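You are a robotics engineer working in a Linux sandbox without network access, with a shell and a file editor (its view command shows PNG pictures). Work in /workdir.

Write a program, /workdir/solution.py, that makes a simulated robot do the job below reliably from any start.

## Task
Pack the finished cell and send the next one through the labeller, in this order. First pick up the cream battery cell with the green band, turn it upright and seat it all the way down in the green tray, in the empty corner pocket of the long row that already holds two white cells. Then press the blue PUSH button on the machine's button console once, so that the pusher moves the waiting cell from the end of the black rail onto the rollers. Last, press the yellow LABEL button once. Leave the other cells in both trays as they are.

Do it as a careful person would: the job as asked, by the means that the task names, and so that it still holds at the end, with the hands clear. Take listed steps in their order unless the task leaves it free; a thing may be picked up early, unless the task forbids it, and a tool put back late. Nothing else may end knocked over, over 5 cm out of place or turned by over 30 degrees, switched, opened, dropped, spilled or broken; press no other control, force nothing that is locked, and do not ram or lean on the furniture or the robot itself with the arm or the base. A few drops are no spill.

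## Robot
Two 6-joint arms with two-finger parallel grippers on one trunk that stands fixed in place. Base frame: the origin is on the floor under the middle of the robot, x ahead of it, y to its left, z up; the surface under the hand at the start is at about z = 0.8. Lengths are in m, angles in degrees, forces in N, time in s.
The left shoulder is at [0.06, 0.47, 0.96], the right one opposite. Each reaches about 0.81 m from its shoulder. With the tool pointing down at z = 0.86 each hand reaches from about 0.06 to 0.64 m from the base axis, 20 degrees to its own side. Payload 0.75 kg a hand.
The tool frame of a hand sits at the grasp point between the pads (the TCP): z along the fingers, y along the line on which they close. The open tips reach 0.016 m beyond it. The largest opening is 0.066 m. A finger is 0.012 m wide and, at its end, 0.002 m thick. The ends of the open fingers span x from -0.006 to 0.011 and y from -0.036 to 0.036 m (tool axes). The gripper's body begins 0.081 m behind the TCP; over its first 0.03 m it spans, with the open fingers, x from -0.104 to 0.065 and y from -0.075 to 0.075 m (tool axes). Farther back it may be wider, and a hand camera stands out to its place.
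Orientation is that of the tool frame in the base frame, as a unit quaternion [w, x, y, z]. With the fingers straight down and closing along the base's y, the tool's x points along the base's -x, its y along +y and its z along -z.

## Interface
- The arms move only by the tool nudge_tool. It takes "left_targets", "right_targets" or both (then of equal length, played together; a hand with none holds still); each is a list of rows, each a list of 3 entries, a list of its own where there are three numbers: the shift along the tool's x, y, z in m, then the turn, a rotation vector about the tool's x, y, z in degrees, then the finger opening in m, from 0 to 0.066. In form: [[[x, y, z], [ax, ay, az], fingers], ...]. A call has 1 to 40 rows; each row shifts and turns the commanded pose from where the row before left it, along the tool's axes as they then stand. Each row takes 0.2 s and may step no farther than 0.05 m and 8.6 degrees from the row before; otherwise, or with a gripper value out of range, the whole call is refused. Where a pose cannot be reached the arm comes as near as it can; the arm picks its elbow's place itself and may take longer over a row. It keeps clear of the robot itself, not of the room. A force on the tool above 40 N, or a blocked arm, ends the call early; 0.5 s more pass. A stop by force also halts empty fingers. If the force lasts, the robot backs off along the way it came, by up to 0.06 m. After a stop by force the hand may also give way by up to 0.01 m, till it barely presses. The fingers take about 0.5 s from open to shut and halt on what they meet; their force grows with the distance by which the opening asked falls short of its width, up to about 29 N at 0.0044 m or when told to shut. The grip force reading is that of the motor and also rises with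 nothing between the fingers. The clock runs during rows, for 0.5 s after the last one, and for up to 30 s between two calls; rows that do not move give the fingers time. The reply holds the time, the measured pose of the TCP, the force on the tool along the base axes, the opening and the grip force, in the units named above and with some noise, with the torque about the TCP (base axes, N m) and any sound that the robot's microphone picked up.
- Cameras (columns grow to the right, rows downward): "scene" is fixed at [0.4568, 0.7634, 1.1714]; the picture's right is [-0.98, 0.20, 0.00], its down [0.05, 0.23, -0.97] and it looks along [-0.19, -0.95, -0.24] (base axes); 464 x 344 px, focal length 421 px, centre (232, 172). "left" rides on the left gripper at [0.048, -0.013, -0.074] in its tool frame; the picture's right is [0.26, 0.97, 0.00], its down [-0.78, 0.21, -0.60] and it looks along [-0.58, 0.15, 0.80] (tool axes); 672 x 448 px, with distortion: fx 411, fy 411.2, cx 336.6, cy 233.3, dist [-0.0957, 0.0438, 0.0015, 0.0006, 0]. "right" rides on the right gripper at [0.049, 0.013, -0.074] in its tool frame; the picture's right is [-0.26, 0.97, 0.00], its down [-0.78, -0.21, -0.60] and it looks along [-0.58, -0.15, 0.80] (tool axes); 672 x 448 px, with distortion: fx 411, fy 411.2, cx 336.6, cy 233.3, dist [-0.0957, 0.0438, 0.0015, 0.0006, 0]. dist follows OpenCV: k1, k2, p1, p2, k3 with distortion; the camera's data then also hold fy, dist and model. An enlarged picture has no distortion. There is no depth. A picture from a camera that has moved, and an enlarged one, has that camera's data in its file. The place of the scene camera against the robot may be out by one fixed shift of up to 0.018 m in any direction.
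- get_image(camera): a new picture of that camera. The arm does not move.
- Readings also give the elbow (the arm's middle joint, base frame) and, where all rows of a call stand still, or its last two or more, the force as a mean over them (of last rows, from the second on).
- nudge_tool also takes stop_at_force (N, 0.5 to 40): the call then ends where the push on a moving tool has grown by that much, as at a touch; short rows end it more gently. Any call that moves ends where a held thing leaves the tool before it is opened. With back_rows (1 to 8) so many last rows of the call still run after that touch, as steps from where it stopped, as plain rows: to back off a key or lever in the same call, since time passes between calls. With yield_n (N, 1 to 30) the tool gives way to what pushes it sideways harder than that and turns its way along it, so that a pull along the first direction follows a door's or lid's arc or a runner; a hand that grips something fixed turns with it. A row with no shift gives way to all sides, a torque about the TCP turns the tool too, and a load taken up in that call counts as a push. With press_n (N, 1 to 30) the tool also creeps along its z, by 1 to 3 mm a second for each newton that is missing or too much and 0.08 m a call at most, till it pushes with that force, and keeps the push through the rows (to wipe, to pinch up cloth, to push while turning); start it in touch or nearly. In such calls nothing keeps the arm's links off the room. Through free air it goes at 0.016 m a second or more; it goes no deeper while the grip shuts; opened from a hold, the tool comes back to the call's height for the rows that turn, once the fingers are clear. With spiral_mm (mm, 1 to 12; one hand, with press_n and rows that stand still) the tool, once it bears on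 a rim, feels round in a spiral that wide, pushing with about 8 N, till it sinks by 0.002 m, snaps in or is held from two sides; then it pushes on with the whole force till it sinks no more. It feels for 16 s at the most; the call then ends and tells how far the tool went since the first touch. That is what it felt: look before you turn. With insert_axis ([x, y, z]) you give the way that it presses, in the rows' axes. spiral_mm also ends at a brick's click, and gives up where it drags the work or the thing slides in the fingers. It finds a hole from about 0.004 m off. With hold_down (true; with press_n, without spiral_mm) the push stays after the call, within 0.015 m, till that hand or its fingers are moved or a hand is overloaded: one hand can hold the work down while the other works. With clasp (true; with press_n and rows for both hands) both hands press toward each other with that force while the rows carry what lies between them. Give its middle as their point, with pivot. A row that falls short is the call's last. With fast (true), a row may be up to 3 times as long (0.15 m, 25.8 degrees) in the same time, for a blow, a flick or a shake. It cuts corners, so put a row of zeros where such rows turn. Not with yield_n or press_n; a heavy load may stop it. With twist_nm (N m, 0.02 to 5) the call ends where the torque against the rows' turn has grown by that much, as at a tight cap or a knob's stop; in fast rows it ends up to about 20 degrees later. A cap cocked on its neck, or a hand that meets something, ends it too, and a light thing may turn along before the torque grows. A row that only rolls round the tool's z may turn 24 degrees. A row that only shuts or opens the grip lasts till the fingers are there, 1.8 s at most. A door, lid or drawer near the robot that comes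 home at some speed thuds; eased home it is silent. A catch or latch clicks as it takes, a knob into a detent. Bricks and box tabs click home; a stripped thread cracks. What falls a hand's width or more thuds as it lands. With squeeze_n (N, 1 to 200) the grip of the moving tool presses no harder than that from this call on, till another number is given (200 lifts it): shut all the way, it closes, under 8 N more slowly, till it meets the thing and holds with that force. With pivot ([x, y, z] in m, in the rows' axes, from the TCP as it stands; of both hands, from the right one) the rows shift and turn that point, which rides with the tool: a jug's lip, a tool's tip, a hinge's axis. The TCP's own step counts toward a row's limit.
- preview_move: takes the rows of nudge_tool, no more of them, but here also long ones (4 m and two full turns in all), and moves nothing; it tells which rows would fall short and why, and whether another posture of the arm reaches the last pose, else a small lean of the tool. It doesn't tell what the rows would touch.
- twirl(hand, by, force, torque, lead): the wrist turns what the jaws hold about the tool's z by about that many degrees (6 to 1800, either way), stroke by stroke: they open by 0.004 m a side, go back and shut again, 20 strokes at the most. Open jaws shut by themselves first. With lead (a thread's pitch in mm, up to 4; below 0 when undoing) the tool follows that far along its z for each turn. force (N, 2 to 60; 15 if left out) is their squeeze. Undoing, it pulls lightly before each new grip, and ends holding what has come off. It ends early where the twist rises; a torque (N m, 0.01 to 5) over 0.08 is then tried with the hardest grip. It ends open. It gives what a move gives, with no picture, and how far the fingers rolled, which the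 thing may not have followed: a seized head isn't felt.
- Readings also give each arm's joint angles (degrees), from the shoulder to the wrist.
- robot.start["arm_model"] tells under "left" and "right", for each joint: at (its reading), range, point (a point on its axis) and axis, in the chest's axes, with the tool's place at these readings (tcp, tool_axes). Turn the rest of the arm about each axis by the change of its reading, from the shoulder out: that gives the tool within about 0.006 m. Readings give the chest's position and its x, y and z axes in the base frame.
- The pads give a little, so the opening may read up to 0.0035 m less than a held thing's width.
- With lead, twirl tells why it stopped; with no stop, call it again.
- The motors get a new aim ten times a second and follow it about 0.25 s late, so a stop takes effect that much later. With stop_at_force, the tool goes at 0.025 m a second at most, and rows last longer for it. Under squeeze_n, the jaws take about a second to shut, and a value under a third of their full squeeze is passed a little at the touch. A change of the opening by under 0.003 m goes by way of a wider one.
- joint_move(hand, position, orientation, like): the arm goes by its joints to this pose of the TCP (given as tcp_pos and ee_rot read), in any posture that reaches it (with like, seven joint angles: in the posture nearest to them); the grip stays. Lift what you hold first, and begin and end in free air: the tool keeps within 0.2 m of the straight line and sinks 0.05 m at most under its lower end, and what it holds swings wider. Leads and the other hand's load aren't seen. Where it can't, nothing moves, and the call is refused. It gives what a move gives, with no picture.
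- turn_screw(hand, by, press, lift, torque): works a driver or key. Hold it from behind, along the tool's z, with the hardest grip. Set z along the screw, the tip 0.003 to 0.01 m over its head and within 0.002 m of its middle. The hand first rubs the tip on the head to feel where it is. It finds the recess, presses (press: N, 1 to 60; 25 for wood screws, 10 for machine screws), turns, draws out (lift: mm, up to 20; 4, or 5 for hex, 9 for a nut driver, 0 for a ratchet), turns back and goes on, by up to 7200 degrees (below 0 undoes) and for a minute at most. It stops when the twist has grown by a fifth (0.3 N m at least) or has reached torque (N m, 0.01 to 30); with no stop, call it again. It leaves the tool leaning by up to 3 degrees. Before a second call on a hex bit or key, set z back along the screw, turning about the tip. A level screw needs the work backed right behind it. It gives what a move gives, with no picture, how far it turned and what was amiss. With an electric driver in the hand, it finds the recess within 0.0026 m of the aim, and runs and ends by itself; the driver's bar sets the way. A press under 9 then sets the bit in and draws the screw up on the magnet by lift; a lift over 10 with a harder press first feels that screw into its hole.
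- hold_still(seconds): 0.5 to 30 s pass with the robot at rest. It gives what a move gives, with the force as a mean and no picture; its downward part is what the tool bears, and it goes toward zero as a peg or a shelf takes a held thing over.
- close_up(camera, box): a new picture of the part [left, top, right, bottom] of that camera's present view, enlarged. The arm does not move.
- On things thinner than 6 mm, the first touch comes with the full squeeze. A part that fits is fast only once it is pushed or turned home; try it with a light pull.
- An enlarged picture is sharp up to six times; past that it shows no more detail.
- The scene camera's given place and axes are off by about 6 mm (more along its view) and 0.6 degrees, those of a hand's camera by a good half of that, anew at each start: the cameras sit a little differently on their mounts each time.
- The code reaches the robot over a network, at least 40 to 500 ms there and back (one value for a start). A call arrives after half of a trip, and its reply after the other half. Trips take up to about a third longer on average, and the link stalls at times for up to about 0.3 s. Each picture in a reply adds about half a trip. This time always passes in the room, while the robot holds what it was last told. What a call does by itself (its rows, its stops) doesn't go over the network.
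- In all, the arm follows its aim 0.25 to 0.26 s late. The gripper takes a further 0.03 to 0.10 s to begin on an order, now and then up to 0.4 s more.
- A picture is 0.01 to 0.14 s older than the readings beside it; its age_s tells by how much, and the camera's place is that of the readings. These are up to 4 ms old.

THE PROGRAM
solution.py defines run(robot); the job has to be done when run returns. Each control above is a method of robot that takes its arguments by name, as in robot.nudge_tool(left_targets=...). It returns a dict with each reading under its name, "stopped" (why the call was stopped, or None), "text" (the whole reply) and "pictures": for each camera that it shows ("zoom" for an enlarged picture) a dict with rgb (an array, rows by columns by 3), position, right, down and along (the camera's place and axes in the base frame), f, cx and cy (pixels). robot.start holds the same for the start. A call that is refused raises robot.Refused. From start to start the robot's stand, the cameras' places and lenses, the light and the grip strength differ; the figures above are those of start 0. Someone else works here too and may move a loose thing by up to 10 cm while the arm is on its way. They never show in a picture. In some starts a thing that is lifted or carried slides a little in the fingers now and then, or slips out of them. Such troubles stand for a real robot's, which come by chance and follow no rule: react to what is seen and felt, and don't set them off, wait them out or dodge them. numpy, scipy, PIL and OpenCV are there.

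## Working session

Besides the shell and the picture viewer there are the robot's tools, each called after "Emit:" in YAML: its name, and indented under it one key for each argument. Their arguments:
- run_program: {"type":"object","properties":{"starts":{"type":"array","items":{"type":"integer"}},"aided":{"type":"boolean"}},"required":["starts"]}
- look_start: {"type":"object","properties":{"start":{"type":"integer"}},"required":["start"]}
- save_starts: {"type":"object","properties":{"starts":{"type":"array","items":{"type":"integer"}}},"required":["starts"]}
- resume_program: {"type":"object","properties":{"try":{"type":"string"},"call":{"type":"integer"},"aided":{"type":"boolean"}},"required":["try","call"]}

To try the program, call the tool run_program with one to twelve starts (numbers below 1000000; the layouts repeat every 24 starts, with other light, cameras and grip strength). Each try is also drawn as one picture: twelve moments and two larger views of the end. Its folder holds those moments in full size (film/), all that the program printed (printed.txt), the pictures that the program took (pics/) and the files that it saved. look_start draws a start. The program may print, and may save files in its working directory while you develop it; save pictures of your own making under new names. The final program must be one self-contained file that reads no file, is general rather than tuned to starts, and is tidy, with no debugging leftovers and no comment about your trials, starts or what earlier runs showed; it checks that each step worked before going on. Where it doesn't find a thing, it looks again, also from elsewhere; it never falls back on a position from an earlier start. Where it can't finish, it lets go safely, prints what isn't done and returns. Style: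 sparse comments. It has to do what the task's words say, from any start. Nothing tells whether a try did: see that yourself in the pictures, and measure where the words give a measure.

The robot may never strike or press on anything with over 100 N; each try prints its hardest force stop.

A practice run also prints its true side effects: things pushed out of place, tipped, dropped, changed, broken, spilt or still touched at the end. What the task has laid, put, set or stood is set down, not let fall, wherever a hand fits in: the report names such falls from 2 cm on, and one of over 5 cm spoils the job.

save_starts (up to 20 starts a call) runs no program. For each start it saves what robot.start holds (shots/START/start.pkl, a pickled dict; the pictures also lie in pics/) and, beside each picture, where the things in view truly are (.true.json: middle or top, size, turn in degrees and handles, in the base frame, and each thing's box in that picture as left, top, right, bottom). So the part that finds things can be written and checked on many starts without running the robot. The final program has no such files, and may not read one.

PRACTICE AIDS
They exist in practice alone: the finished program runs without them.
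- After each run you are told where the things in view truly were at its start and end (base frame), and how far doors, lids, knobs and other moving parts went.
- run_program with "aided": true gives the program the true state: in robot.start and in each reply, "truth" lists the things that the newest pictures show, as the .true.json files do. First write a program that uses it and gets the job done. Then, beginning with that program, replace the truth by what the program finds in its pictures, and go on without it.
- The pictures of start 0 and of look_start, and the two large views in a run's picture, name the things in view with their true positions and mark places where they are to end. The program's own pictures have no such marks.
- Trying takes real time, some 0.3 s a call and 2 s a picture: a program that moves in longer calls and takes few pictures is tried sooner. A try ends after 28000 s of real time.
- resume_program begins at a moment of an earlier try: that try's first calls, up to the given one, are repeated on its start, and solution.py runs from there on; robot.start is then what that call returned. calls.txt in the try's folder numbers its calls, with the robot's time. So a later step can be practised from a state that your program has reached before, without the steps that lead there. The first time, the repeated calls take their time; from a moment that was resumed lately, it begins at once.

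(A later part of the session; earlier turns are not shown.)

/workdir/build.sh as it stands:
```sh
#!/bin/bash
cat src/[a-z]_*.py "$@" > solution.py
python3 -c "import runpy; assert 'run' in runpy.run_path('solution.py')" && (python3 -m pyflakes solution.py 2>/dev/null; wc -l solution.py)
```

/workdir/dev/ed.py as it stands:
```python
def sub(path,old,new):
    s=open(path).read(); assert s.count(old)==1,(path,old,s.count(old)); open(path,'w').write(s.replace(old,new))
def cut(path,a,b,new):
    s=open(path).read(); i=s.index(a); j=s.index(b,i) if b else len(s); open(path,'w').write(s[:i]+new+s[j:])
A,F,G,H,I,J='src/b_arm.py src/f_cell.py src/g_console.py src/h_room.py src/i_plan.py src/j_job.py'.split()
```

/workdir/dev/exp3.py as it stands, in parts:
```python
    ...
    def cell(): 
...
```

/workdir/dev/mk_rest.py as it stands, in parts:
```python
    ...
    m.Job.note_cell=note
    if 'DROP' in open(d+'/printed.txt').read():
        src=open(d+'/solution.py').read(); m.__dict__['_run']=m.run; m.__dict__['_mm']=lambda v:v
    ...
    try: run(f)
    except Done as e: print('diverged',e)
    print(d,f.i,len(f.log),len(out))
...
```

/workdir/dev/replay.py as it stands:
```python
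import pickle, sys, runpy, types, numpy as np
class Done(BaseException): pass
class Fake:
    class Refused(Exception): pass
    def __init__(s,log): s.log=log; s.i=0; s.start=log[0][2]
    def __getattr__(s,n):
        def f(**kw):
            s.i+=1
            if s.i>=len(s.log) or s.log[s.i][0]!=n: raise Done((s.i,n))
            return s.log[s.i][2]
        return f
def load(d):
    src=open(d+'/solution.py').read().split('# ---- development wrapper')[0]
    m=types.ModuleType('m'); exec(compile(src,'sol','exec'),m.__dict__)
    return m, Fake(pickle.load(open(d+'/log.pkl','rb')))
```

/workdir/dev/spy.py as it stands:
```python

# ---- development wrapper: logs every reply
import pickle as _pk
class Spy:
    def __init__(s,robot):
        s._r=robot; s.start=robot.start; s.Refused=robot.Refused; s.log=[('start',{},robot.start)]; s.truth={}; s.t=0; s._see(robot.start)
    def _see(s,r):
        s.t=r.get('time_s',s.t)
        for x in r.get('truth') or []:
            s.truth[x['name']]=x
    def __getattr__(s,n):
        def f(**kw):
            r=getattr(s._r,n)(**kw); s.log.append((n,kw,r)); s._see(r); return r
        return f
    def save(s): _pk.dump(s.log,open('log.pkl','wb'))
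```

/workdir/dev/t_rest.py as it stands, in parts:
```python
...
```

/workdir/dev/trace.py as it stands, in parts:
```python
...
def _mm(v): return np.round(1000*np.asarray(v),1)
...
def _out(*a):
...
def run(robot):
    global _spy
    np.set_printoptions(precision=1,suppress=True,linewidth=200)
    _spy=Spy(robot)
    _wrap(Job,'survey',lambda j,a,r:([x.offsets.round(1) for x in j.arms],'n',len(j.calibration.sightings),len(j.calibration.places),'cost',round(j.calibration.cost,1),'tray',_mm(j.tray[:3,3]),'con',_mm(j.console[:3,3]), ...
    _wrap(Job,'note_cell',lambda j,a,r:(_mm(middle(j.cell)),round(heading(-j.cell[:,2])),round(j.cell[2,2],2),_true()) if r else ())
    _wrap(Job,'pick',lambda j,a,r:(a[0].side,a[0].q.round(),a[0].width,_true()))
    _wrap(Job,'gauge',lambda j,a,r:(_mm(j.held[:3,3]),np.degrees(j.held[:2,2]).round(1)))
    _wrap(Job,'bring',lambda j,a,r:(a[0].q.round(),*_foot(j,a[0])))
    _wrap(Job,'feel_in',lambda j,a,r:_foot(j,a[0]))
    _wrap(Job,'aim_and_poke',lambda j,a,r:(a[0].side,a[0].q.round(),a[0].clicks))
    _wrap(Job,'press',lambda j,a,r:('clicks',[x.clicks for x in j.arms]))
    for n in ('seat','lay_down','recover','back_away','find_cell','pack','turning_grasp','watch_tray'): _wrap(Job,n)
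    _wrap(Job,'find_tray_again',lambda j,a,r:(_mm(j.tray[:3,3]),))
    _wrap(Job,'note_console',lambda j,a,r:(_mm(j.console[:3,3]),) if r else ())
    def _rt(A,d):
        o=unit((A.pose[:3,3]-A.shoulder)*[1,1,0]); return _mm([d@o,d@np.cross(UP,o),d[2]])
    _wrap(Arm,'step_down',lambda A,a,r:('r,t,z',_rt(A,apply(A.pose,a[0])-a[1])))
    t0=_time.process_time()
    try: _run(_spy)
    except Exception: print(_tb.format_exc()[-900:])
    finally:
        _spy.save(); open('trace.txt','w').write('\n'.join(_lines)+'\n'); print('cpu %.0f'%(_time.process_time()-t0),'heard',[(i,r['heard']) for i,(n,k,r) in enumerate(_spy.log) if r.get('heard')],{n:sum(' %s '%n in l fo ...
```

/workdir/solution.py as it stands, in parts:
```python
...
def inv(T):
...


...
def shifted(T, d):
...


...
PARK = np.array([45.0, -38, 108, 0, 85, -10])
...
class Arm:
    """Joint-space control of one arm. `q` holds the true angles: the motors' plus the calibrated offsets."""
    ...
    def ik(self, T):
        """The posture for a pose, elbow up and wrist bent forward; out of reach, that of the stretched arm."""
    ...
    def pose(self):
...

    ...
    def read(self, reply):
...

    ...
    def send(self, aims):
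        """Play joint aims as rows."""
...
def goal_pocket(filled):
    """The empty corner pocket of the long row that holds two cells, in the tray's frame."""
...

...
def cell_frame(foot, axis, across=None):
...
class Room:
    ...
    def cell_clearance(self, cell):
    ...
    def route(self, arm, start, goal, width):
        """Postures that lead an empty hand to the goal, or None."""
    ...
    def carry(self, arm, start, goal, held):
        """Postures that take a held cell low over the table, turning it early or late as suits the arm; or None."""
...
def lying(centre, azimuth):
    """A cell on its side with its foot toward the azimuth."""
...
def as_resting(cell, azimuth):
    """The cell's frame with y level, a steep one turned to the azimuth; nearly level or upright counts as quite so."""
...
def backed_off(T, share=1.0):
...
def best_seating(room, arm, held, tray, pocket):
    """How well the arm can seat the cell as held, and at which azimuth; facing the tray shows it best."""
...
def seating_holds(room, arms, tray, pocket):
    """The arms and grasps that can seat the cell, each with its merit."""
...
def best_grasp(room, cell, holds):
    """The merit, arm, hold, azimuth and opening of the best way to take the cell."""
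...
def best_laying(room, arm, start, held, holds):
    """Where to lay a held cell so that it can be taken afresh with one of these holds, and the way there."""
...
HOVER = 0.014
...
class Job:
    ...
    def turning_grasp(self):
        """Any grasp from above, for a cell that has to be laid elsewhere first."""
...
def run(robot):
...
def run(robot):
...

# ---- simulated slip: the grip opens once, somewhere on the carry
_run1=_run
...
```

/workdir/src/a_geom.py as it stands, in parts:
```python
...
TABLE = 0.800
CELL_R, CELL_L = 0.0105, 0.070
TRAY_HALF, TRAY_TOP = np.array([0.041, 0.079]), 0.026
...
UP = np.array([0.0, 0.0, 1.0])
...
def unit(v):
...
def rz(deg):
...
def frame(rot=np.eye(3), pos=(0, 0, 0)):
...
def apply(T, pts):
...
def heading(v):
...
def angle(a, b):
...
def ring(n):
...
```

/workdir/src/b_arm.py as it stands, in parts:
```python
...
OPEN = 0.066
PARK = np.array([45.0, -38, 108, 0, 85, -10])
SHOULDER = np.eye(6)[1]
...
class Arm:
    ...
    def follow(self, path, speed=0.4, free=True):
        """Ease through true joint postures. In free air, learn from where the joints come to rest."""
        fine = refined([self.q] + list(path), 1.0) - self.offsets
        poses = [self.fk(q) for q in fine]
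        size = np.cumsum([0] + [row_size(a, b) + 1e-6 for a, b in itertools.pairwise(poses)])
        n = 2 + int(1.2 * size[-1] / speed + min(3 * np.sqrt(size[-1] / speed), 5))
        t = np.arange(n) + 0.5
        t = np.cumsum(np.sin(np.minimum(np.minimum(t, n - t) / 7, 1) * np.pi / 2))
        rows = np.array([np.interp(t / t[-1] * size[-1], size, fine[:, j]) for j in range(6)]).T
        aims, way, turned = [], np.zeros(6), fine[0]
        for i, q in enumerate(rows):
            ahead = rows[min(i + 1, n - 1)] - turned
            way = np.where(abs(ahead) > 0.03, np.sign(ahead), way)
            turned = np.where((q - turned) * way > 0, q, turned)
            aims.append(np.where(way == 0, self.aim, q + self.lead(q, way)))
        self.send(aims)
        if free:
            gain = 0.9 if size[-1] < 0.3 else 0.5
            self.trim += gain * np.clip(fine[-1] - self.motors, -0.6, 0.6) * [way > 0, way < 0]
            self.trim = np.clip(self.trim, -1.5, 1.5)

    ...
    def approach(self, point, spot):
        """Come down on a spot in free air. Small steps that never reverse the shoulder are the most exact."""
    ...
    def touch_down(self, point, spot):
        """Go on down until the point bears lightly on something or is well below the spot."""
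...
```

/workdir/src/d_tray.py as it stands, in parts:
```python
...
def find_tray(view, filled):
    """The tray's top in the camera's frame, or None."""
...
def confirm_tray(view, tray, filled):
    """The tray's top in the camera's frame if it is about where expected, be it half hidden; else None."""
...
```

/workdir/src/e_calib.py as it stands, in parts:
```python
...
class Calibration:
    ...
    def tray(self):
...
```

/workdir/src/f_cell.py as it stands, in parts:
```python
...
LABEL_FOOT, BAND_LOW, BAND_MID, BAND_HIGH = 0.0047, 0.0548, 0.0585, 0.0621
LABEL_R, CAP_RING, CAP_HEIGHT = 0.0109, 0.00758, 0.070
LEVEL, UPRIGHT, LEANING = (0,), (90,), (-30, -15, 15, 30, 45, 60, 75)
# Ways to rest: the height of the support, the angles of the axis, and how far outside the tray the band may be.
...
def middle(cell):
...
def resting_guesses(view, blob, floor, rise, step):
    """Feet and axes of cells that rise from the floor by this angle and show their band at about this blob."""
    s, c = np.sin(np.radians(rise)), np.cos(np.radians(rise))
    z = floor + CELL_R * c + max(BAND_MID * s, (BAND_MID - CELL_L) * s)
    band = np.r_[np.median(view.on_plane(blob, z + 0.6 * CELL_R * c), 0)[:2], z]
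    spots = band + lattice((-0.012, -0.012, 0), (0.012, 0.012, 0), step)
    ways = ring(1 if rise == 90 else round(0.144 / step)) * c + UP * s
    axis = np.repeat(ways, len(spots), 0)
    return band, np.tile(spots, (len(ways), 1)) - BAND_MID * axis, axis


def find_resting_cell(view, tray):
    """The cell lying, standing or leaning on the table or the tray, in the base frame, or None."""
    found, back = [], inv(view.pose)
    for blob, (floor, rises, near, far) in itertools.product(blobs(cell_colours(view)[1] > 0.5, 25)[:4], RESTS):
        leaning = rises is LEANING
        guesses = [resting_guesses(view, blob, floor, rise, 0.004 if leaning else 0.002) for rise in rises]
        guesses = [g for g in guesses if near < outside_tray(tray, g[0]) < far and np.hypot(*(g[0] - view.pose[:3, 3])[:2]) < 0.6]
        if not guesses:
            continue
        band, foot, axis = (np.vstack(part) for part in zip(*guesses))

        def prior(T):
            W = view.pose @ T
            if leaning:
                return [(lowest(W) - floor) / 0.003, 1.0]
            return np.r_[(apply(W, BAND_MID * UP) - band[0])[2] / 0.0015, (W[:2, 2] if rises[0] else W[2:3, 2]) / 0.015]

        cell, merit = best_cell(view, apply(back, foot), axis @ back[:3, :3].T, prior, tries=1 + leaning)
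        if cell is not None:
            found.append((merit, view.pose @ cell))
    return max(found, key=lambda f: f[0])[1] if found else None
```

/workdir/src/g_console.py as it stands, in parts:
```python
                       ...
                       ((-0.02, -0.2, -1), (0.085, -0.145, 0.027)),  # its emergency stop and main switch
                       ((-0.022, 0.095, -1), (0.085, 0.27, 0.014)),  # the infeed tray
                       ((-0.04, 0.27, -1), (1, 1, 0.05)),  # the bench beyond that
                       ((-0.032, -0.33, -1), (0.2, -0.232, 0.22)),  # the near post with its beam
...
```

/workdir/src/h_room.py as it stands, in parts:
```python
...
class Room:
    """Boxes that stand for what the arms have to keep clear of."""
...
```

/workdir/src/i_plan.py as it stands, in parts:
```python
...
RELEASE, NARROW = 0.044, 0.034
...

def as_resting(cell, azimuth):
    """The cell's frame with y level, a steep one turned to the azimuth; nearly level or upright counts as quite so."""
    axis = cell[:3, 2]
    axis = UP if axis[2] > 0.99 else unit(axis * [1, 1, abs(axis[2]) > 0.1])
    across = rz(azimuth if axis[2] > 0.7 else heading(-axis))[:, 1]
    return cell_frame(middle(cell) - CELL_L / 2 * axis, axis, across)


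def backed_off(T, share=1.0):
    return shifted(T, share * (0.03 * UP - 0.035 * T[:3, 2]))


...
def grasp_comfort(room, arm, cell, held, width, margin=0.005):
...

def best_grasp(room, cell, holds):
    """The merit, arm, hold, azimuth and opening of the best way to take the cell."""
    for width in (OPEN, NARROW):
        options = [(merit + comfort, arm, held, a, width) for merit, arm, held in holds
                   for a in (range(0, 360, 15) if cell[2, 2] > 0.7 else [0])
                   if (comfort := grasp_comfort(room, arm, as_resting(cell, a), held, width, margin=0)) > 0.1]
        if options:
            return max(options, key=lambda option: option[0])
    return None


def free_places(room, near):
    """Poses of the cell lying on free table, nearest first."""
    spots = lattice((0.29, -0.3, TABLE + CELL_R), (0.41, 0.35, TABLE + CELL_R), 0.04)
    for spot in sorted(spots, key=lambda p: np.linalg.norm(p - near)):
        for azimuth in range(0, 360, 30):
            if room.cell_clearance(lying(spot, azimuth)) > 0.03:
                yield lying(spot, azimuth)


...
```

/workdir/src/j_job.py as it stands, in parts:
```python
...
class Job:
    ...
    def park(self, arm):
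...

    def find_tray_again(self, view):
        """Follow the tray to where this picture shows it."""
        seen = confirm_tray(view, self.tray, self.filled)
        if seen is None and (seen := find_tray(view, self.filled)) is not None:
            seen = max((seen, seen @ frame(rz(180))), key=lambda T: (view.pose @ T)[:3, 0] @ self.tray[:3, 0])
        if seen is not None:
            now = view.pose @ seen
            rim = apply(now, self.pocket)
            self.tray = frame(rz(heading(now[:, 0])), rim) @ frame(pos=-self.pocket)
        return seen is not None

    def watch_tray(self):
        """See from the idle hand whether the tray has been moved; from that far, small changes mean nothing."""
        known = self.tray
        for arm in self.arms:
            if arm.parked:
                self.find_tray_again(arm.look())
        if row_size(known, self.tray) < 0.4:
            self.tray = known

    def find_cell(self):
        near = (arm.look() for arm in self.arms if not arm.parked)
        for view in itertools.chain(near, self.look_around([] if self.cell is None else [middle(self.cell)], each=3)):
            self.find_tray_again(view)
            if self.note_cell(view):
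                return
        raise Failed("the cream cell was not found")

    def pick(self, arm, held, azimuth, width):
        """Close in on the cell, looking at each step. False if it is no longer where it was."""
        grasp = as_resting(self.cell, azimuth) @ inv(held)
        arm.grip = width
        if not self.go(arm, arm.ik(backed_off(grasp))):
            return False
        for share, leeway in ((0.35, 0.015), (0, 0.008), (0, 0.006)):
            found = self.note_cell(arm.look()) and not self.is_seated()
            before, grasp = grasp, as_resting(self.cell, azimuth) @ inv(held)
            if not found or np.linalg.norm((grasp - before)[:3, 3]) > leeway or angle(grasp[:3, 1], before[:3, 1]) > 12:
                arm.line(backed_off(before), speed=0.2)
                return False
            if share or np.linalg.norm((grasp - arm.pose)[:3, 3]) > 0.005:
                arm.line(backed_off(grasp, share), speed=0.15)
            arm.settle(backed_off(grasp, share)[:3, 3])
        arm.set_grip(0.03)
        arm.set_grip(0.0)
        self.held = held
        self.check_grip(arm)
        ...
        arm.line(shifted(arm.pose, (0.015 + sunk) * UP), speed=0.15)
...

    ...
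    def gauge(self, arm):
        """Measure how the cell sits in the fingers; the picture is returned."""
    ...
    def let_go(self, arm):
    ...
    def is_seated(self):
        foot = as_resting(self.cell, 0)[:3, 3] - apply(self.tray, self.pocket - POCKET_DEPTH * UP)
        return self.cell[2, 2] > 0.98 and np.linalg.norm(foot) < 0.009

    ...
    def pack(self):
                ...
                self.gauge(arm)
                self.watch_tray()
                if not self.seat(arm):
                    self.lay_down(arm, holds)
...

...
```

```bash
cd /workdir && cat > dev/t_steps.py <<'E'
import sys,glob,pickle,os; sys.path.insert(0,'dev')
from replay import *
np.set_printoptions(precision=2,suppress=True,linewidth=220,sign=' ')
d=sys.argv[1]; lo,hi=int(sys.argv[2]),int(sys.argv[3])
m,f=load(d); send=m.Arm.send
def send2(a,aims):
    q0=a.motors.copy(); a0=a.aim.copy(); z0=a.pose[2,3]
    try: send(a,aims)
    finally:
        if lo<=f.i<=hi: print(f.i,'n%d'%len(aims),'aim-q0',aims[-1]-q0,'moved',a.motors-q0,'dz %5.1f'%(1000*(a.pose[2,3]-z0)),'trim+',a.trim[0,1:5],'trim-',a.trim[1,1:5])
        if f.i>hi: raise Done('end')
m.Arm.send=send2
if 'DROP' in open(d+'/printed.txt').read():
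    src=open(d+'/solution.py').read(); m.__dict__['_run']=m.run; m.__dict__['_mm']=lambda v:v
    exec(src[src.index('# ---- simulated'):],m.__dict__); run=m._run
else: run=m.run
try: run(f)
except Done as e: print('diverged',e)
E
python3 dev/t_steps.py runs/038_start7 43 108
```

```text
DROP at share 0.79 [ 0.37  0.01  0.9 ] width 0.0
43 n25 aim-q0 [-30.19  23.76 -30.23  70.87  30.66 -18.27] moved [-30.34  22.73 -32.27  72.26  32.1  -17.85] dz -27.4 trim+ [ 0.  0.  0.  0.] trim- [ 0.  0.  0.  0.]
45 n15 aim-q0 [ 1.72  2.35  7.32 -1.68 -6.91 -3.76] moved [ 1.5   0.71  6.45 -0.4  -6.29 -3.82] dz -41.6 trim+ [ 0.3  0.3  0.   0. ] trim- [ 0.   0.  -0.3 -0.3]
46 n7 aim-q0 [-0.08  1.32  2.46 -1.28 -1.7  -1.11] moved [-0.06  0.17  1.75 -0.38 -1.04 -1.14] dz -11.4 trim+ [ 0.6   0.38  0.    0.  ] trim- [ 0.    0.   -0.6  -0.33]
48 n10 aim-q0 [ 1.31  2.97  1.1  -0.99 -2.53  0.21] moved [ 1.16  1.1   0.64 -0.01 -1.86 -0.13] dz -14.9 trim+ [ 0.69  0.32  0.    0.  ] trim- [ 0.   0.  -0.6 -0.4]
49 n5 aim-q0 [-0.07  1.83  1.03 -0.99 -1.22 -0.48] moved [ 0.01  0.09  0.44  0.13 -0.51 -0.66] dz  -3.0 trim+ [ 0.99  0.19  0.    0.  ] trim- [ 0.    0.   -0.67 -0.41]
50 n4 aim-q0 [-0.17  1.87  0.92 -1.11 -1.   -0.09] moved [-0.17 -0.    0.61  0.01 -0.36 -0.52] dz  -3.1 trim+ [ 1.26  0.19  0.    0.  ] trim- [ 0.    0.   -0.67 -0.46]
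52 n4 aim-q0 [ 0.    1.87  0.31 -1.12 -0.63  0.43] moved [ 0.01  0.15 -0.2  -0.13  0.17  0.23] dz  -0.7 trim+ [ 1.41 -0.06  0.    0.  ] trim- [ 0.    0.   -0.67 -0.39]
53 n4 aim-q0 [-0.    1.72  0.51 -0.99 -0.81  0.2 ] moved [-0.05  0.06 -0.    0.15  0.   -0.21] dz  -0.2 trim+ [ 1.41 -0.06  0.    0.  ] trim- [ 0.    0.   -0.67 -0.39]
54 n8 aim-q0 [ 0.04 -3.14 -1.11 -0.98  1.51  1.45] moved [-0.03 -1.48 -2.15 -0.29  2.56  1.31] dz  25.5 trim+ [ 1.41 -0.06  0.    0.  ] trim- [ 0.    0.   -0.67 -0.39]
58 n43 aim-q0 [ 33.9  -15.53  32.07 -96.08 -28.1   25.36] moved [ 33.83 -18.07  31.98 -95.78 -27.91  24.94] dz  29.5 trim+ [ 1.41 -0.06  0.   -0.3 ] trim- [ 0.17  0.3  -0.56 -0.39]
60 n5 aim-q0 [-0.1  -1.5   0.67 -0.67 -0.57  0.56] moved [-0.01 -1.14  0.26 -0.39 -0.33  0.24] dz  10.4 trim+ [ 1.5  -0.18  0.   -0.3 ] trim- [ 0.17  0.3  -0.3  -0.17]
61 n5 aim-q0 [-0.11 -1.01  0.94 -0.43 -0.42  0.57] moved [ 0.01 -0.56  0.27 -0.1  -0.07  0.1 ] dz   4.1 trim+ [ 1.5  -0.01  0.   -0.3 ] trim- [ 0.71  0.3  -0.06 -0.01]
62 n5 aim-q0 [-0.15 -0.59  1.2  -0.46 -0.5   0.72] moved [-0.03 -0.29  0.64 -0.15 -0.07  0.37] dz  -0.6 trim+ [ 1.5   0.24  0.   -0.3 ] trim- [ 1.12  0.3  -0.08 -0.09]
63 n5 aim-q0 [-0.11 -0.41  1.13 -0.44 -0.58  0.63] moved [ 0.01 -0.13  0.76 -0.32 -0.34  0.62] dz  -2.4 trim+ [ 1.5   0.17  0.   -0.3 ] trim- [ 1.29  0.3  -0.06 -0.17]
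64 n4 aim-q0 [-0.12  2.12  0.68 -0.27 -0.42  0.31] moved [-0.09 -0.05  0.4   0.08 -0.46 -0.16] dz  -2.1 trim+ [ 1.5 -0.   0.  -0.3] trim- [ 1.32  0.3   0.11 -0.01]
65 n4 aim-q0 [-0.03  2.19  0.45 -0.46 -0.15  0.69] moved [ 0.01  0.09 -0.09  0.04  0.16  0.05] dz  -0.4 trim+ [ 1.5  -0.11  0.   -0.3 ] trim- [ 1.32  0.3  -0.08  0.26]
66 n4 aim-q0 [-0.04  2.22  0.62 -0.62 -0.43  0.88] moved [-0.02 -0.03  0.19 -0.11 -0.15  0.31] dz  -0.6 trim+ [ 1.5   0.11  0.   -0.3 ] trim- [ 1.32  0.3  -0.23 -0.02]
67 n4 aim-q0 [-0.03  2.23  0.52 -0.64 -0.43  0.84] moved [ 0.01 -0.01  0.77 -0.41 -0.66  0.5 ] dz  -3.6 trim+ [ 1.5   0.03  0.   -0.3 ] trim- [ 1.32  0.3  -0.26 -0.03]
68 n4 aim-q0 [-0.16  2.33 -0.23 -0.4   0.03  0.63] moved [-0.09  0.03  0.05 -0.06 -0.11  0.03] dz  -0.5 trim+ [ 1.5  -0.51  0.   -0.3 ] trim- [ 1.32  0.3  -0.01  0.43]
69 n4 aim-q0 [-0.07  2.32 -0.34 -0.47 -0.01  0.84] moved [-0.07 -0.02  0.12 -0.29 -0.22  0.38] dz   0.1 trim+ [ 1.5  -0.51  0.   -0.3 ] trim- [ 1.32  0.18 -0.08  0.39]
70 n4 aim-q0 [ 0.19  2.24 -0.03 -0.34  0.05  0.74] moved [ 0.06  0.12 -0.1  -0.16  0.21  0.45] dz  -0.2 trim+ [ 1.5  -0.51  0.   -0.3 ] trim- [ 1.32  0.02  0.05  0.45]
71 n4 aim-q0 [ 0.21  2.23  0.15 -0.32 -0.28  0.58] moved [ 0.11 -0.05  0.12 -0.06 -0.06  0.2 ] dz  -0.1 trim+ [ 1.5  -0.35  0.   -0.3 ] trim- [ 1.32  0.02  0.07  0.12]
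72 n4 aim-q0 [ 0.11  2.25  0.1  -0.39 -0.37  0.64] moved [ 0.01  0.    0.06 -0.03 -0.03  0.07] dz  -0.3 trim+ [ 1.5  -0.37  0.   -0.3 ] trim- [ 1.32  0.02 -0.    0.04]
73 n4 aim-q0 [ 0.1   2.26  0.08 -0.49 -0.48  0.82] moved [ 0.03  0.08  0.04 -0.4  -0.46  0.66] dz  -0.3 trim+ [ 1.5  -0.36  0.   -0.3 ] trim- [ 1.32  0.02 -0.1  -0.08]
74 n5 aim-q0 [ 0.07  2.18  0.44 -0.26 -0.2   0.47] moved [ 0.03 -0.    0.49 -0.41 -0.3   0.38] dz  -1.9 trim+ [ 1.5  -0.35  0.   -0.3 ] trim- [ 1.32  0.02  0.13  0.2 ]
75 n4 aim-q0 [ 0.04  2.13  0.23 -0.02 -0.06  0.37] moved [ 0.02  0.07  0.16 -0.09 -0.01  0.18] dz  -1.4 trim+ [ 1.5  -0.44  0.   -0.3 ] trim- [ 1.32  0.02  0.38  0.33]
76 n6 aim-q0 [ 0.02  2.47  0.11  0.08 -0.06  0.19] moved [-0.02 -0.01  0.14  0.01 -0.21  0.13] dz  -0.8 trim+ [ 1.5  -0.34  0.   -0.3 ] trim- [ 1.32  0.02  0.33  0.21]
77 n6 aim-q0 [-0.12  2.53 -0.48  0.07  0.15  0.05] moved [-0.01 -0.03  0.11  0.13 -0.09 -0.02] dz  -0.7 trim+ [ 1.5  -0.34  0.   -0.3 ] trim- [ 1.32  0.02  0.33  0.21]
78 n6 aim-q0 [-0.16  2.64 -0.66 -0.06  0.25  0.07] moved [-0.02  0.05 -0.04 -0.   -0.02 -0.01] dz  -0.2 trim+ [ 1.5  -0.34  0.   -0.3 ] trim- [ 1.32  0.02  0.33  0.21]
79 n6 aim-q0 [-0.16  2.68 -0.72 -0.05  0.26  0.08] moved [-0.03  0.14 -0.1   0.16  0.08 -0.27] dz  -1.1 trim+ [ 1.5  -0.34  0.   -0.3 ] trim- [ 1.32  0.02  0.33  0.21]
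80 n6 aim-q0 [-0.16  2.77 -0.89 -0.21  0.18  0.35] moved [-0.11  0.09 -0.09  0.    0.01  0.14] dz  -0.4 trim+ [ 1.5  -0.34  0.   -0.3 ] trim- [ 1.32  0.02  0.33  0.21]
81 n6 aim-q0 [-0.05  2.78 -0.9  -0.21  0.17  0.2 ] moved [-0.02  0.22  0.03 -0.07 -0.15 -0.06] dz  -2.2 trim+ [ 1.5  -0.34  0.   -0.3 ] trim- [ 1.32  0.02  0.33  0.21]
82 n6 aim-q0 [-0.03  2.78 -0.9  -0.13  0.32  0.26] moved [-0.01  0.21 -0.19  0.03  0.13  0.05] dz  -1.0 trim+ [ 1.5  -0.34  0.   -0.3 ] trim- [ 1.32  0.02  0.33  0.21]
84 n4 aim-q0 [-0.02 -0.55 -0.57  0.37  0.08 -0.02] moved [-0.03 -0.3  -0.12  0.6  -0.05 -0.44] dz   2.2 trim+ [ 1.5  -0.34  0.   -0.3 ] trim- [ 1.32  0.02  0.33  0.21]
85 n9 aim-q0 [ 0.25  4.45 -5.54  2.73  4.28 -4.25] moved [ 0.18  1.82 -4.32  2.46  3.54 -3.96] dz   2.5 trim+ [ 1.5  -0.34  0.   -0.3 ] trim- [ 1.32  0.02  0.33  0.21]
87 n5 aim-q0 [-0.16  2.09  0.36 -0.04 -0.2   0.43] moved [-0.08  0.08  0.08  0.23 -0.1  -0.1 ] dz  -1.8 trim+ [ 1.5  -0.34  0.06  0.  ] trim- [ 1.32 -0.28  0.33  0.21]
88 n4 aim-q0 [-0.16  2.13  0.45 -0.36 -0.25  0.74] moved [-0.1  -0.03  0.54 -0.26 -0.32  0.53] dz  -2.3 trim+ [ 1.47 -0.14  0.06  0.  ] trim- [ 1.32 -0.28  0.02  0.16]
89 n4 aim-q0 [-0.07  2.27 -0.09 -0.24 -0.11  0.49] moved [-0.04 -0.01  0.04  0.1  -0.08 -0.05] dz  -0.4 trim+ [ 1.5  -0.46  0.06  0.  ] trim- [ 1.32 -0.28  0.14  0.3 ]
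90 n4 aim-q0 [-0.02  2.28 -0.14 -0.43 -0.18  0.76] moved [ 0.06  0.08 -0.03 -0.5  -0.12  0.68] dz   0.4 trim+ [ 1.5  -0.46  0.06  0.  ] trim- [ 1.32 -0.28 -0.06  0.23]
91 n4 aim-q0 [-0.08  2.13  0.18 -0.1  -0.21  0.38] moved [-0.02 -0.03  0.13 -0.08 -0.17  0.14] dz  -0.3 trim+ [ 1.5  -0.46  0.06  0.  ] trim- [ 1.32 -0.28  0.28  0.2 ]
92 n4 aim-q0 [-0.06  2.12  0.32 -0.14 -0.19  0.47] moved [ 0.01  0.04  0.45 -0.2  -0.07  0.61] dz  -2.4 trim+ [ 1.5  -0.35  0.06  0.  ] trim- [ 1.32 -0.28  0.24  0.21]
93 n4 aim-q0 [ 0.13  2.27 -0.13 -0.07 -0.26  0.15] moved [ 0.05  0.04  0.01 -0.03 -0.04 -0.02] dz  -0.4 trim+ [ 1.5  -0.51  0.06  0.  ] trim- [ 1.32 -0.28  0.31  0.14]
94 n4 aim-q0 [ 0.08  2.27 -0.14 -0.15 -0.37  0.39] moved [ 0.01  0.06 -0.15  0.21 -0.02 -0.28] dz  -0.2 trim+ [ 1.5  -0.51  0.06  0.  ] trim- [ 1.32 -0.28  0.22  0.04]
95 n4 aim-q0 [-0.1   2.24 -0.06 -0.46 -0.48  0.87] moved [ 0.05  0.    0.09 -0.39 -0.12  0.75] dz   0.3 trim+ [ 1.5  -0.51  0.06  0.  ] trim- [ 1.32 -0.28 -0.08 -0.08]
96 n4 aim-q0 [-0.15  2.15  0.07 -0.22 -0.52  0.42] moved [-0.02  0.    0.06 -0.04 -0.09 -0.05] dz  -0.3 trim+ [ 1.5  -0.55  0.06  0.  ] trim- [ 1.32 -0.28  0.16 -0.11]
97 n4 aim-q0 [-0.14  2.15  0.21 -0.29 -0.57  0.69] moved [-0.   -0.01  0.07 -0.12 -0.13  0.15] dz  -0.1 trim+ [ 1.5  -0.41  0.06  0.  ] trim- [ 1.32 -0.28  0.08 -0.17]
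98 n4 aim-q0 [-0.13  2.11  0.41 -0.3  -0.59  0.78] moved [-0.03  0.06 -0.05 -0.03 -0.08  0.16] dz  -0.3 trim+ [ 1.5  -0.27  0.06  0.  ] trim- [ 1.32 -0.28  0.08 -0.19]
99 n4 aim-q0 [-0.1   2.05  0.8  -0.39 -0.65  0.86] moved [ 0.02  0.05  0.34 -0.19 -0.15  0.49] dz  -2.0 trim+ [ 1.5   0.03  0.06  0.  ] trim- [ 1.32 -0.28 -0.01 -0.25]
100 n4 aim-q0 [-0.13  2.15  0.68 -0.33 -0.65  0.65] moved [-0.04  0.06  0.48 -0.29 -0.32  0.52] dz  -2.7 trim+ [ 1.5   0.06  0.06  0.  ] trim- [ 1.32 -0.28  0.04 -0.25]
101 n6 aim-q0 [-0.09  2.5   0.2  -0.04 -0.33  0.13] moved [ 0.02  0.02  0.34 -0.36 -0.3   0.41] dz  -1.5 trim+ [ 1.5  -0.17  0.06  0.  ] trim- [ 1.32 -0.28  0.19 -0.1 ]
102 n6 aim-q0 [-0.12  2.57 -0.86  0.32 -0.03 -0.28] moved [ 0.    0.31 -0.51  0.31  0.33 -0.29] dz  -0.7 trim+ [ 1.5  -0.17  0.06  0.  ] trim- [ 1.32 -0.28  0.19 -0.1 ]
103 n6 aim-q0 [-0.12  2.59 -0.9   0.01 -0.36  0.01] moved [-0.04  0.14 -0.44  0.15 -0.29 -0.12] dz   0.7 trim+ [ 1.5  -0.17  0.06  0.  ] trim- [ 1.32 -0.28  0.19 -0.1 ]
104 n6 aim-q0 [-0.2   2.39  0.42 -0.13 -0.07  0.13] moved [-0.08  0.02  0.24 -0.04 -0.06 -0.04] dz  -1.5 trim+ [ 1.5  -0.17  0.06  0.  ] trim- [ 1.32 -0.28  0.19 -0.1 ]
105 n6 aim-q0 [-0.12  2.55 -0.84 -0.09 -0.01  0.18] moved [-0.04  0.14 -0.21 -0.21 -0.16  0.13] dz   0.2 trim+ [ 1.5  -0.17  0.06  0.  ] trim- [ 1.32 -0.28  0.19 -0.1 ]
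106 n6 aim-q0 [-0.07  2.44  0.33  0.12  0.15  0.05] moved [-0.06  0.03  0.32  0.37 -0.04 -0.13] dz  -2.9 trim+ [ 1.5  -0.17  0.06  0.  ] trim- [ 1.32 -0.28  0.19 -0.1 ]
107 n6 aim-q0 [-0.01  2.72 -1.14 -0.25  0.19  0.18] moved [ 0.04  0.18 -0.39 -0.09  0.08 -0.02] dz   0.6 trim+ [ 1.5  -0.17  0.06  0.  ] trim- [ 1.32 -0.28  0.19 -0.1 ]
diverged end
```

```bash
cd /workdir && python3 - <<'E'
import pickle,numpy as np,cv2
ims=[]
for d,i in (('038_start10',35),('038_start10',65),('038_start8',36),('038_start7',34)):
    L=pickle.load(open(f'runs/{d}/log.pkl','rb')); n,k,r=L[i]; ims.append(np.asarray(r['pictures'][k['camera']]['rgb'])[:,:,::-1])
cv2.imwrite('dev/watch.png',np.vstack([np.hstack(ims[:2]),np.hstack(ims[2:])]))
E
```

```text
(no output)
```

View /workdir/dev/watch.png

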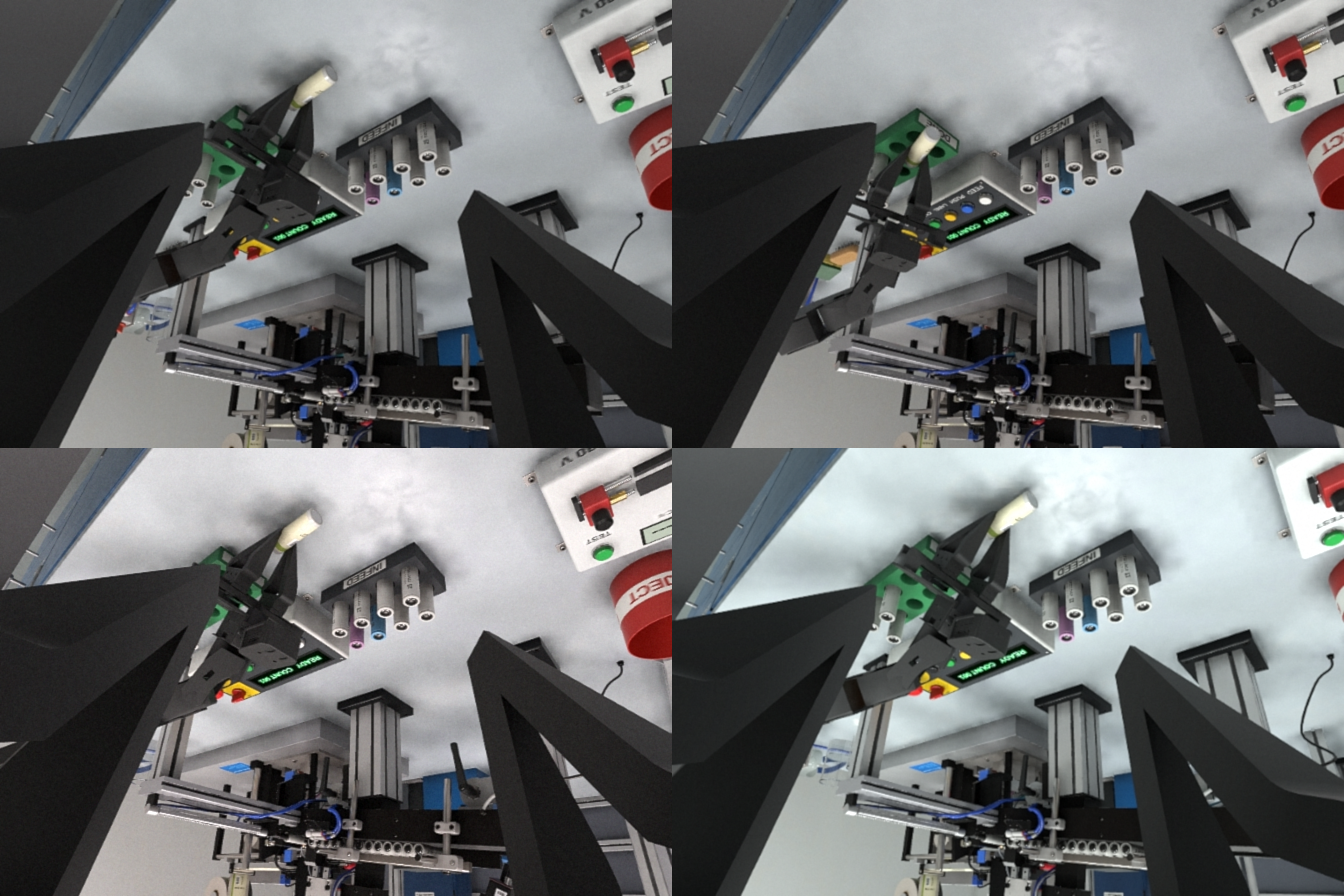

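```bash
cd /workdir && cat > /tmp/e.py <<'E'
exec(open('dev/ed.py').read())
sub(A,'PARK = np.array([45.0, -38, 108, 0, 85, -10])','PARK = np.array([40.0, -25, 100, 0, 105, 40])')
sub(A,'np.clip(self.trim, -1.5, 1.5)','np.clip(self.trim, -1.5 - 1.5 * SHOULDER, 1.5 + 1.5 * SHOULDER)')
cut(J,'    def watch_tray','    def find_cell','')
sub(J,'''                self.watch_tray()
''','')
cut(J,'    def find_tray_again','    def find_cell','''    def find_tray_again(self, view):
        """Follow the tray to where this picture shows it, if that is flat on the table."""
        seen = confirm_tray(view, self.tray, self.filled)
        if seen is None and (seen := find_tray(view, self.filled)) is None:
            return False
        now = max((view.pose @ seen @ frame(rz(a)) for a in (0, 180)), key=lambda T: T[:3, 0] @ self.tray[:3, 0])
        if abs(now[2, 3] - TABLE - TRAY_TOP) > 0.012 or angle(now[:3, 2], UP) > 8:
            return False
        self.tray = frame(rz(heading(now[:, 0])), apply(now, self.pocket)) @ frame(pos=-self.pocket)
        return True

''')
sub(F,'''LEVEL, UPRIGHT, LEANING = (0,), (90,), (''','''LEVEL, UPRIGHT, LEANING = (0,), (90, -90), (''')
sub(F,'ring(1 if rise == 90 else','ring(1 if abs(rise) == 90 else')
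sub(F,'''        band, foot, axis = (np.vstack(part) for part in zip(*guesses))
''','''        _, foot, axis = (np.vstack(part) for part in zip(*guesses))
''')
sub(F,'''            return np.r_[(apply(W, BAND_MID * UP) - band[0])[2] / 0.0015, (W[:2, 2] if rises[0] else W[2:3, 2]) / 0.015]''','''            if rises is LEVEL:
                return [(apply(W, BAND_MID * UP)[2] - CELL_R - floor) / 0.0015, W[2, 2] / 0.015]
            return [(middle(W)[2] - CELL_L / 2 - floor) / 0.0015, *W[:2, 2] / 0.015]''')
sub(I,'''    axis = UP if axis[2] > 0.99 else unit(axis * [1, 1, abs(axis[2]) > 0.1])
    across = rz(azimuth if axis[2] > 0.7 else heading(-axis))[:, 1]''','''    axis = unit(axis * (UP if abs(axis[2]) > 0.99 else [1, 1, abs(axis[2]) > 0.1]))
    across = rz(azimuth if abs(axis[2]) > 0.7 else heading(-axis))[:, 1]''')
sub(I,'if cell[2, 2] > 0.7 else [0]','if abs(cell[2, 2]) > 0.7 else [0]')
E
python3 /tmp/e.py && sed -i "s/,'watch_tray')/)/" dev/trace.py && ./build.sh && python3 dev/t_rest.py | grep -v 'new - ' | cut -c1-150 | awk 'NR<3 || !/037_start5/'; cat dev/t_plan.py | head -40
```

```text
1384 solution.py
037_start5 42 true 25 | old [  1.1  11.3 -14.3] rise 0 az 106 | new [-0.6  2.5 -6.5] rise 23 az 92 1.7s
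037_start5 45 true 25 | old [ -5.4   6.5 -10. ] rise 0 az 80 | new [-3.4 -1.3 -0.8] rise 25 az 89 1.6s
035_start6 56 true 90 | old [-3.1  2.8 -0.8] rise 89 az 123 | new [-3.9  0.5 -0.5] rise 86 az -123 1.7s
s/pic 0.87
exec(open('/workdir/dev/lib.py').read())
st=pickle.load(open('/workdir/shots/0/start.pkl','rb')); arms=[Arm(Rb(st),h) for h in ('left','right')]
filled=np.array([1,1,0,0,1,0,0,0],bool); pk=goal_pocket(filled)
for dy in (0,-.05,-.1):
    tray=frame(pos=(.39,.01+dy,.826)); con=frame(pos=(.517,.031+dy,.861)); room=Room(tray,filled,con)
    t=time.time(); holds=seating_holds(room,arms,tray,pk); print([(round(m,2),a.side) for m,a,h in holds],time.time()-t)
    cell=lying(np.array([.38,.195+dy,.8105]),90); m,arm,held,az=best_grasp(room,cell,holds); G=cell@inv(held)
    c,az=best_seating(room,arm,held,tray,pk); goal=frame(rz(az),apply(tray,pk)+.014*UP)@inv(held)
    print(m,arm.side,arm.ik(G),c,az,arm.ik(goal))
    t=time.time(); p=room.carry(arm,shifted(G,.015*UP),goal,held); print(time.time()-t,np.array([lowest(arm.fk(q)@held)-.8 for q in p])[::2]*1000)
    t=time.time(); arm,R=best_pressing(room,arms,con); print(arm.side,heading(R[:,2]),angle(R[:,2],-UP),arm.ik(pressing_pose(R,con[:3,3])),time.time()-t)
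    for r in (Room(None,filled,None),room):
        print([[round(r.comfort(a,[camera_at(a,tray[:3,3],a.sign*az,ti,d)],OPEN),1) for az,ti,d in SURVEY] for a in arms])
```

```bash
cd /workdir && cat > dev/t_cover.py <<'E'
import pickle,runpy,numpy as np,sys,time,collections
M=runpy.run_path('solution.py'); globals().update({k:v for k,v in M.items() if not k.startswith('__')})
np.set_printoptions(precision=3,suppress=True,linewidth=200)
class R: start=pickle.load(open('runs/037_start5/log.pkl','rb'))[0][2]
rng=np.random.default_rng(int(sys.argv[2])); mode=sys.argv[1]; N=int(sys.argv[3])
j=Job(R); j.filled=np.array([1,1,0,0,1,0,0,0],bool); j.pocket=goal_pocket(j.filled); tally=collections.Counter()
def chain():
    steps=[]
    for n in range(4):
        room=j.room(); holds=seating_holds(room,j.arms,j.tray,j.pocket)
        if not holds: return 'no holds'
        plan=best_grasp(room,j.cell,holds)
        try: _,arm,held,az,w=plan or j.turning_grasp()
        except Failed: return 'no grasp'+str(n)
        G=as_resting(j.cell,az)@inv(held)
        if room.route(arm,PARK,arm.ik(backed_off(G)),w) is None: return 'no route'+str(n)
        G=shifted(G,0.015*UP)
        if plan:
            a=best_seating(room,arm,held,j.tray,j.pocket)[1]
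            if room.carry(arm,G,frame(rz(a),apply(j.tray,j.pocket)+HOVER*UP)@inv(held),held): return 'ok%d'%n
            steps.append('nocarry')
        l=best_laying(room,arm,G,held,holds)
        if l is None: return 'no laying'+str(n)
        j.cell=l[1]
    return 'loop'+str(steps)
k=0
while k<N:
    dy=rng.choice([0,-.05,-.1]); j.tray=frame(pos=(.39,.01+dy,.826)); j.console=frame(pos=(.517,.031+dy,.861))
    a=rng.uniform(0,360); d=rz(a)[:,0]*0.1*np.sqrt(rng.uniform()); c0=np.array([.38,.195+dy,.8105]); j.cell=lying(c0,90)
    if mode=='moved': j.cell=lying(c0+d,90+rng.uniform(-30,30))
    if mode=='dropped': j.cell=lying(c0+d+[-0.02,-0.07,0],rng.uniform(0,360))
    if mode=='top': j.cell=lying(j.tray[:3,3]+[rng.uniform(-.03,.03),rng.uniform(0.02,.07),.0105],rng.uniform(0,360))
    if mode=='stand':
        c=c0+d+[-0.02,-0.07,0]; c[2]=.835; ax=UP*rng.choice([1,-1]); j.cell=cell_frame(c-.035*ax,ax)
    if mode=='tray':
        j.tray=frame(rz(rng.uniform(-20,20)),j.tray[:3,3]+d)
        corners=apply(j.tray,[[x,y,0] for x in (-.041,.041) for y in (-.079,.079)])
        if corners[:,0].max()>0.475: continue
    if j.room().cell_clearance(j.cell)<(-0.001 if mode in('top','dropped','stand') else 0.01): continue
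    k+=1; c=j.cell; t=time.time(); r=chain(); tally[r]+=1
    if not r.startswith('ok'): print(r,'dy',dy,'cell',middle(c),round(heading(-c[:,2])),c[2,2].round(1),'clear %.3f'%j.room().cell_clearance(c),'tray',j.tray[:2,3],round(heading(j.tray[:,0])),'%.0fs'%(time.time()-t))
print(mode,dict(tally))
E
(for m in moved top tray; do timeout 250 python3 dev/t_cover.py $m 1 30; done > /tmp/c1.txt 2>&1 &  for m in dropped stand; do timeout 280 python3 dev/t_cover.py $m 1 30; done > /tmp/c2.txt 2>&1; wait); cat /tmp/c1.txt /tmp/c2.txt
```

```text
no grasp0 dy -0.1 cell [0.45  0.113 0.81 ] 88 0.0 clear 0.033 tray [ 0.39 -0.09] 0 0s
no grasp0 dy -0.1 cell [0.454 0.126 0.81 ] 111 0.0 clear 0.020 tray [ 0.39 -0.09] 0 0s
no grasp0 dy -0.1 cell [0.464 0.13  0.81 ] 70 0.0 clear 0.010 tray [ 0.39 -0.09] 0 1s
moved {'ok1': 2, 'ok0': 25, 'no grasp0': 3}
top {'ok1': 18, 'ok0': 12}
tray {'ok0': 30}
dropped {'ok0': 28, 'ok1': 2}
stand {'ok1': 15, 'ok0': 15}
```

```bash
cd /workdir && cat > /tmp/e.py <<'E'
exec(open('dev/ed.py').read())
cut(I,'def as_resting','def backed_off','''def as_resting(cell, roll=0):
    """The cell's frame, turned about its axis from y level; nearly level or upright counts as quite so."""
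    axis = cell[:3, 2]
    axis = unit(axis * (UP if abs(axis[2]) > 0.99 else [1, 1, abs(axis[2]) > 0.1]))
    across = rz(0 if abs(axis[2]) > 0.7 else heading(-axis))[:, 1]
    return cell_frame(middle(cell) - CELL_L / 2 * axis, axis, across) @ frame(rz(roll))


''')
cut(I,'def best_grasp','def free_places','''def best_grasp(room, cell, holds):
    """The merit, arm, hold, roll and opening of the best way to take the cell."""
    for width, rolls in ((OPEN, [0]), (NARROW, [0]), (NARROW, [-15, 15])):
        options = [(merit + comfort, arm, held, roll, width) for merit, arm, held in holds
                   for roll in (range(0, 360, 15) if abs(cell[2, 2]) > 0.7 else rolls)
                   if (comfort := grasp_comfort(room, arm, as_resting(cell, roll), held, width, margin=0)) > 0.1]
        if options:
            return max(options, key=lambda option: option[0])
    return None


''')
s=open(J).read().replace('def pick(self, arm, held, azimuth, width)','def pick(self, arm, held, roll, width)').replace('as_resting(self.cell, azimuth)','as_resting(self.cell, roll)').replace('as_resting(self.cell, 0)','as_resting(self.cell)'); open(J,'w').write(s)
sub(G,'''((-0.022, 0.095, -1), (0.085, 0.27, 0.014)),  # the infeed tray
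''','''((-0.022, 0.095, -1), (0.085, 0.27, -0.033)),  # the infeed tray
                       ((-0.012, 0.105, -1), (0.085, 0.27, 0.014)),  # its cells
''')
E
python3 /tmp/e.py && ./build.sh && timeout 250 python3 dev/t_cover.py moved 1 60
cat > dev/t2.py <<'E'

# ---- simulated move: the robot itself lays the cell elsewhere, then the program goes on from its old belief
_run1=_run
def _run(r):
    rng=np.random.default_rng(int(abs(r.start['left_tcp_pos'][0]*1e4+r.start['right_force'][0]*1e3+r.start['left_force'][1]*777))+1)
    pack=Job.pack
    def pack2(j):
        old=j.cell.copy(); room=j.room(); holds=seating_holds(room,j.arms,j.tray,j.pocket)
        _,arm,*how=best_grasp(room,j.cell,holds)
        while not j.pick(arm,*how): pass
        j.gauge(arm)
        for _ in range(500):
            place=lying(middle(as_resting(old))+rz(rng.uniform(0,360))[:,0]*rng.uniform(0.04,0.1),90+rng.uniform(-90,90))
            if room.cell_clearance(place)>0.015 and grasp_comfort(room,arm,place,j.held,RELEASE)>0.3:
                if path:=room.carry(arm,arm.pose,shifted(place,0.015*UP)@inv(j.held),j.held): break
        arm.follow(path); arm.approach(middle(j.held),middle(place)+0.004*UP); arm.touch_down(middle(j.held),middle(place)); j.let_go(arm); j.park(arm)
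        print('MOVED to',_mm(middle(place)),round(heading(-place[:,2]))); _out('MOVED')
        j.cell=old
        if TRAY_TOO:
            d=rz(rng.uniform(0,360))[:,0]*rng.uniform(0.03,0.1); j.tray=shifted(j.tray,d)@frame(rz(rng.uniform(-20,20))); print('belief off by',_mm(d))
        pack(j)
    Job.pack=pack2; Job.press=lambda j,b:None
    _run1(r)
TRAY_TOO=False
E
cat > dev/t3.py <<'E'

# ---- simulated move of the tray: the belief is shifted after the cell has been picked
_run1=_run
def _run(r):
    rng=np.random.default_rng(int(abs(r.start['left_tcp_pos'][0]*1e4+r.start['right_force'][0]*1e3+r.start['left_force'][1]*777))+2)
    pack=Job.pack
    def pack2(j):
        while True:
            d=rz(rng.uniform(0,360))[:,0]*rng.uniform(0.03,0.1); T=shifted(j.tray,d)@frame(rz(rng.uniform(-20,20)))
            if apply(T,[[x,y,0] for x in (-.041,.041) for y in (-.079,.079)])[:,0].max()<0.475 and Room(T,j.filled,j.console).cell_clearance(j.cell)>0.03: break
        j.tray=T; print('belief off by',_mm(d),round(heading(T[:,0])))
        pack(j)
    Job.pack=pack2; Job.press=lambda j,b:None
    _run1(r)
E
./build.sh dev/spy.py dev/trace.py dev/t2.py
```

```text
1385 solution.py
moved {'ok1': 5, 'ok0': 55}
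1467 solution.py
```

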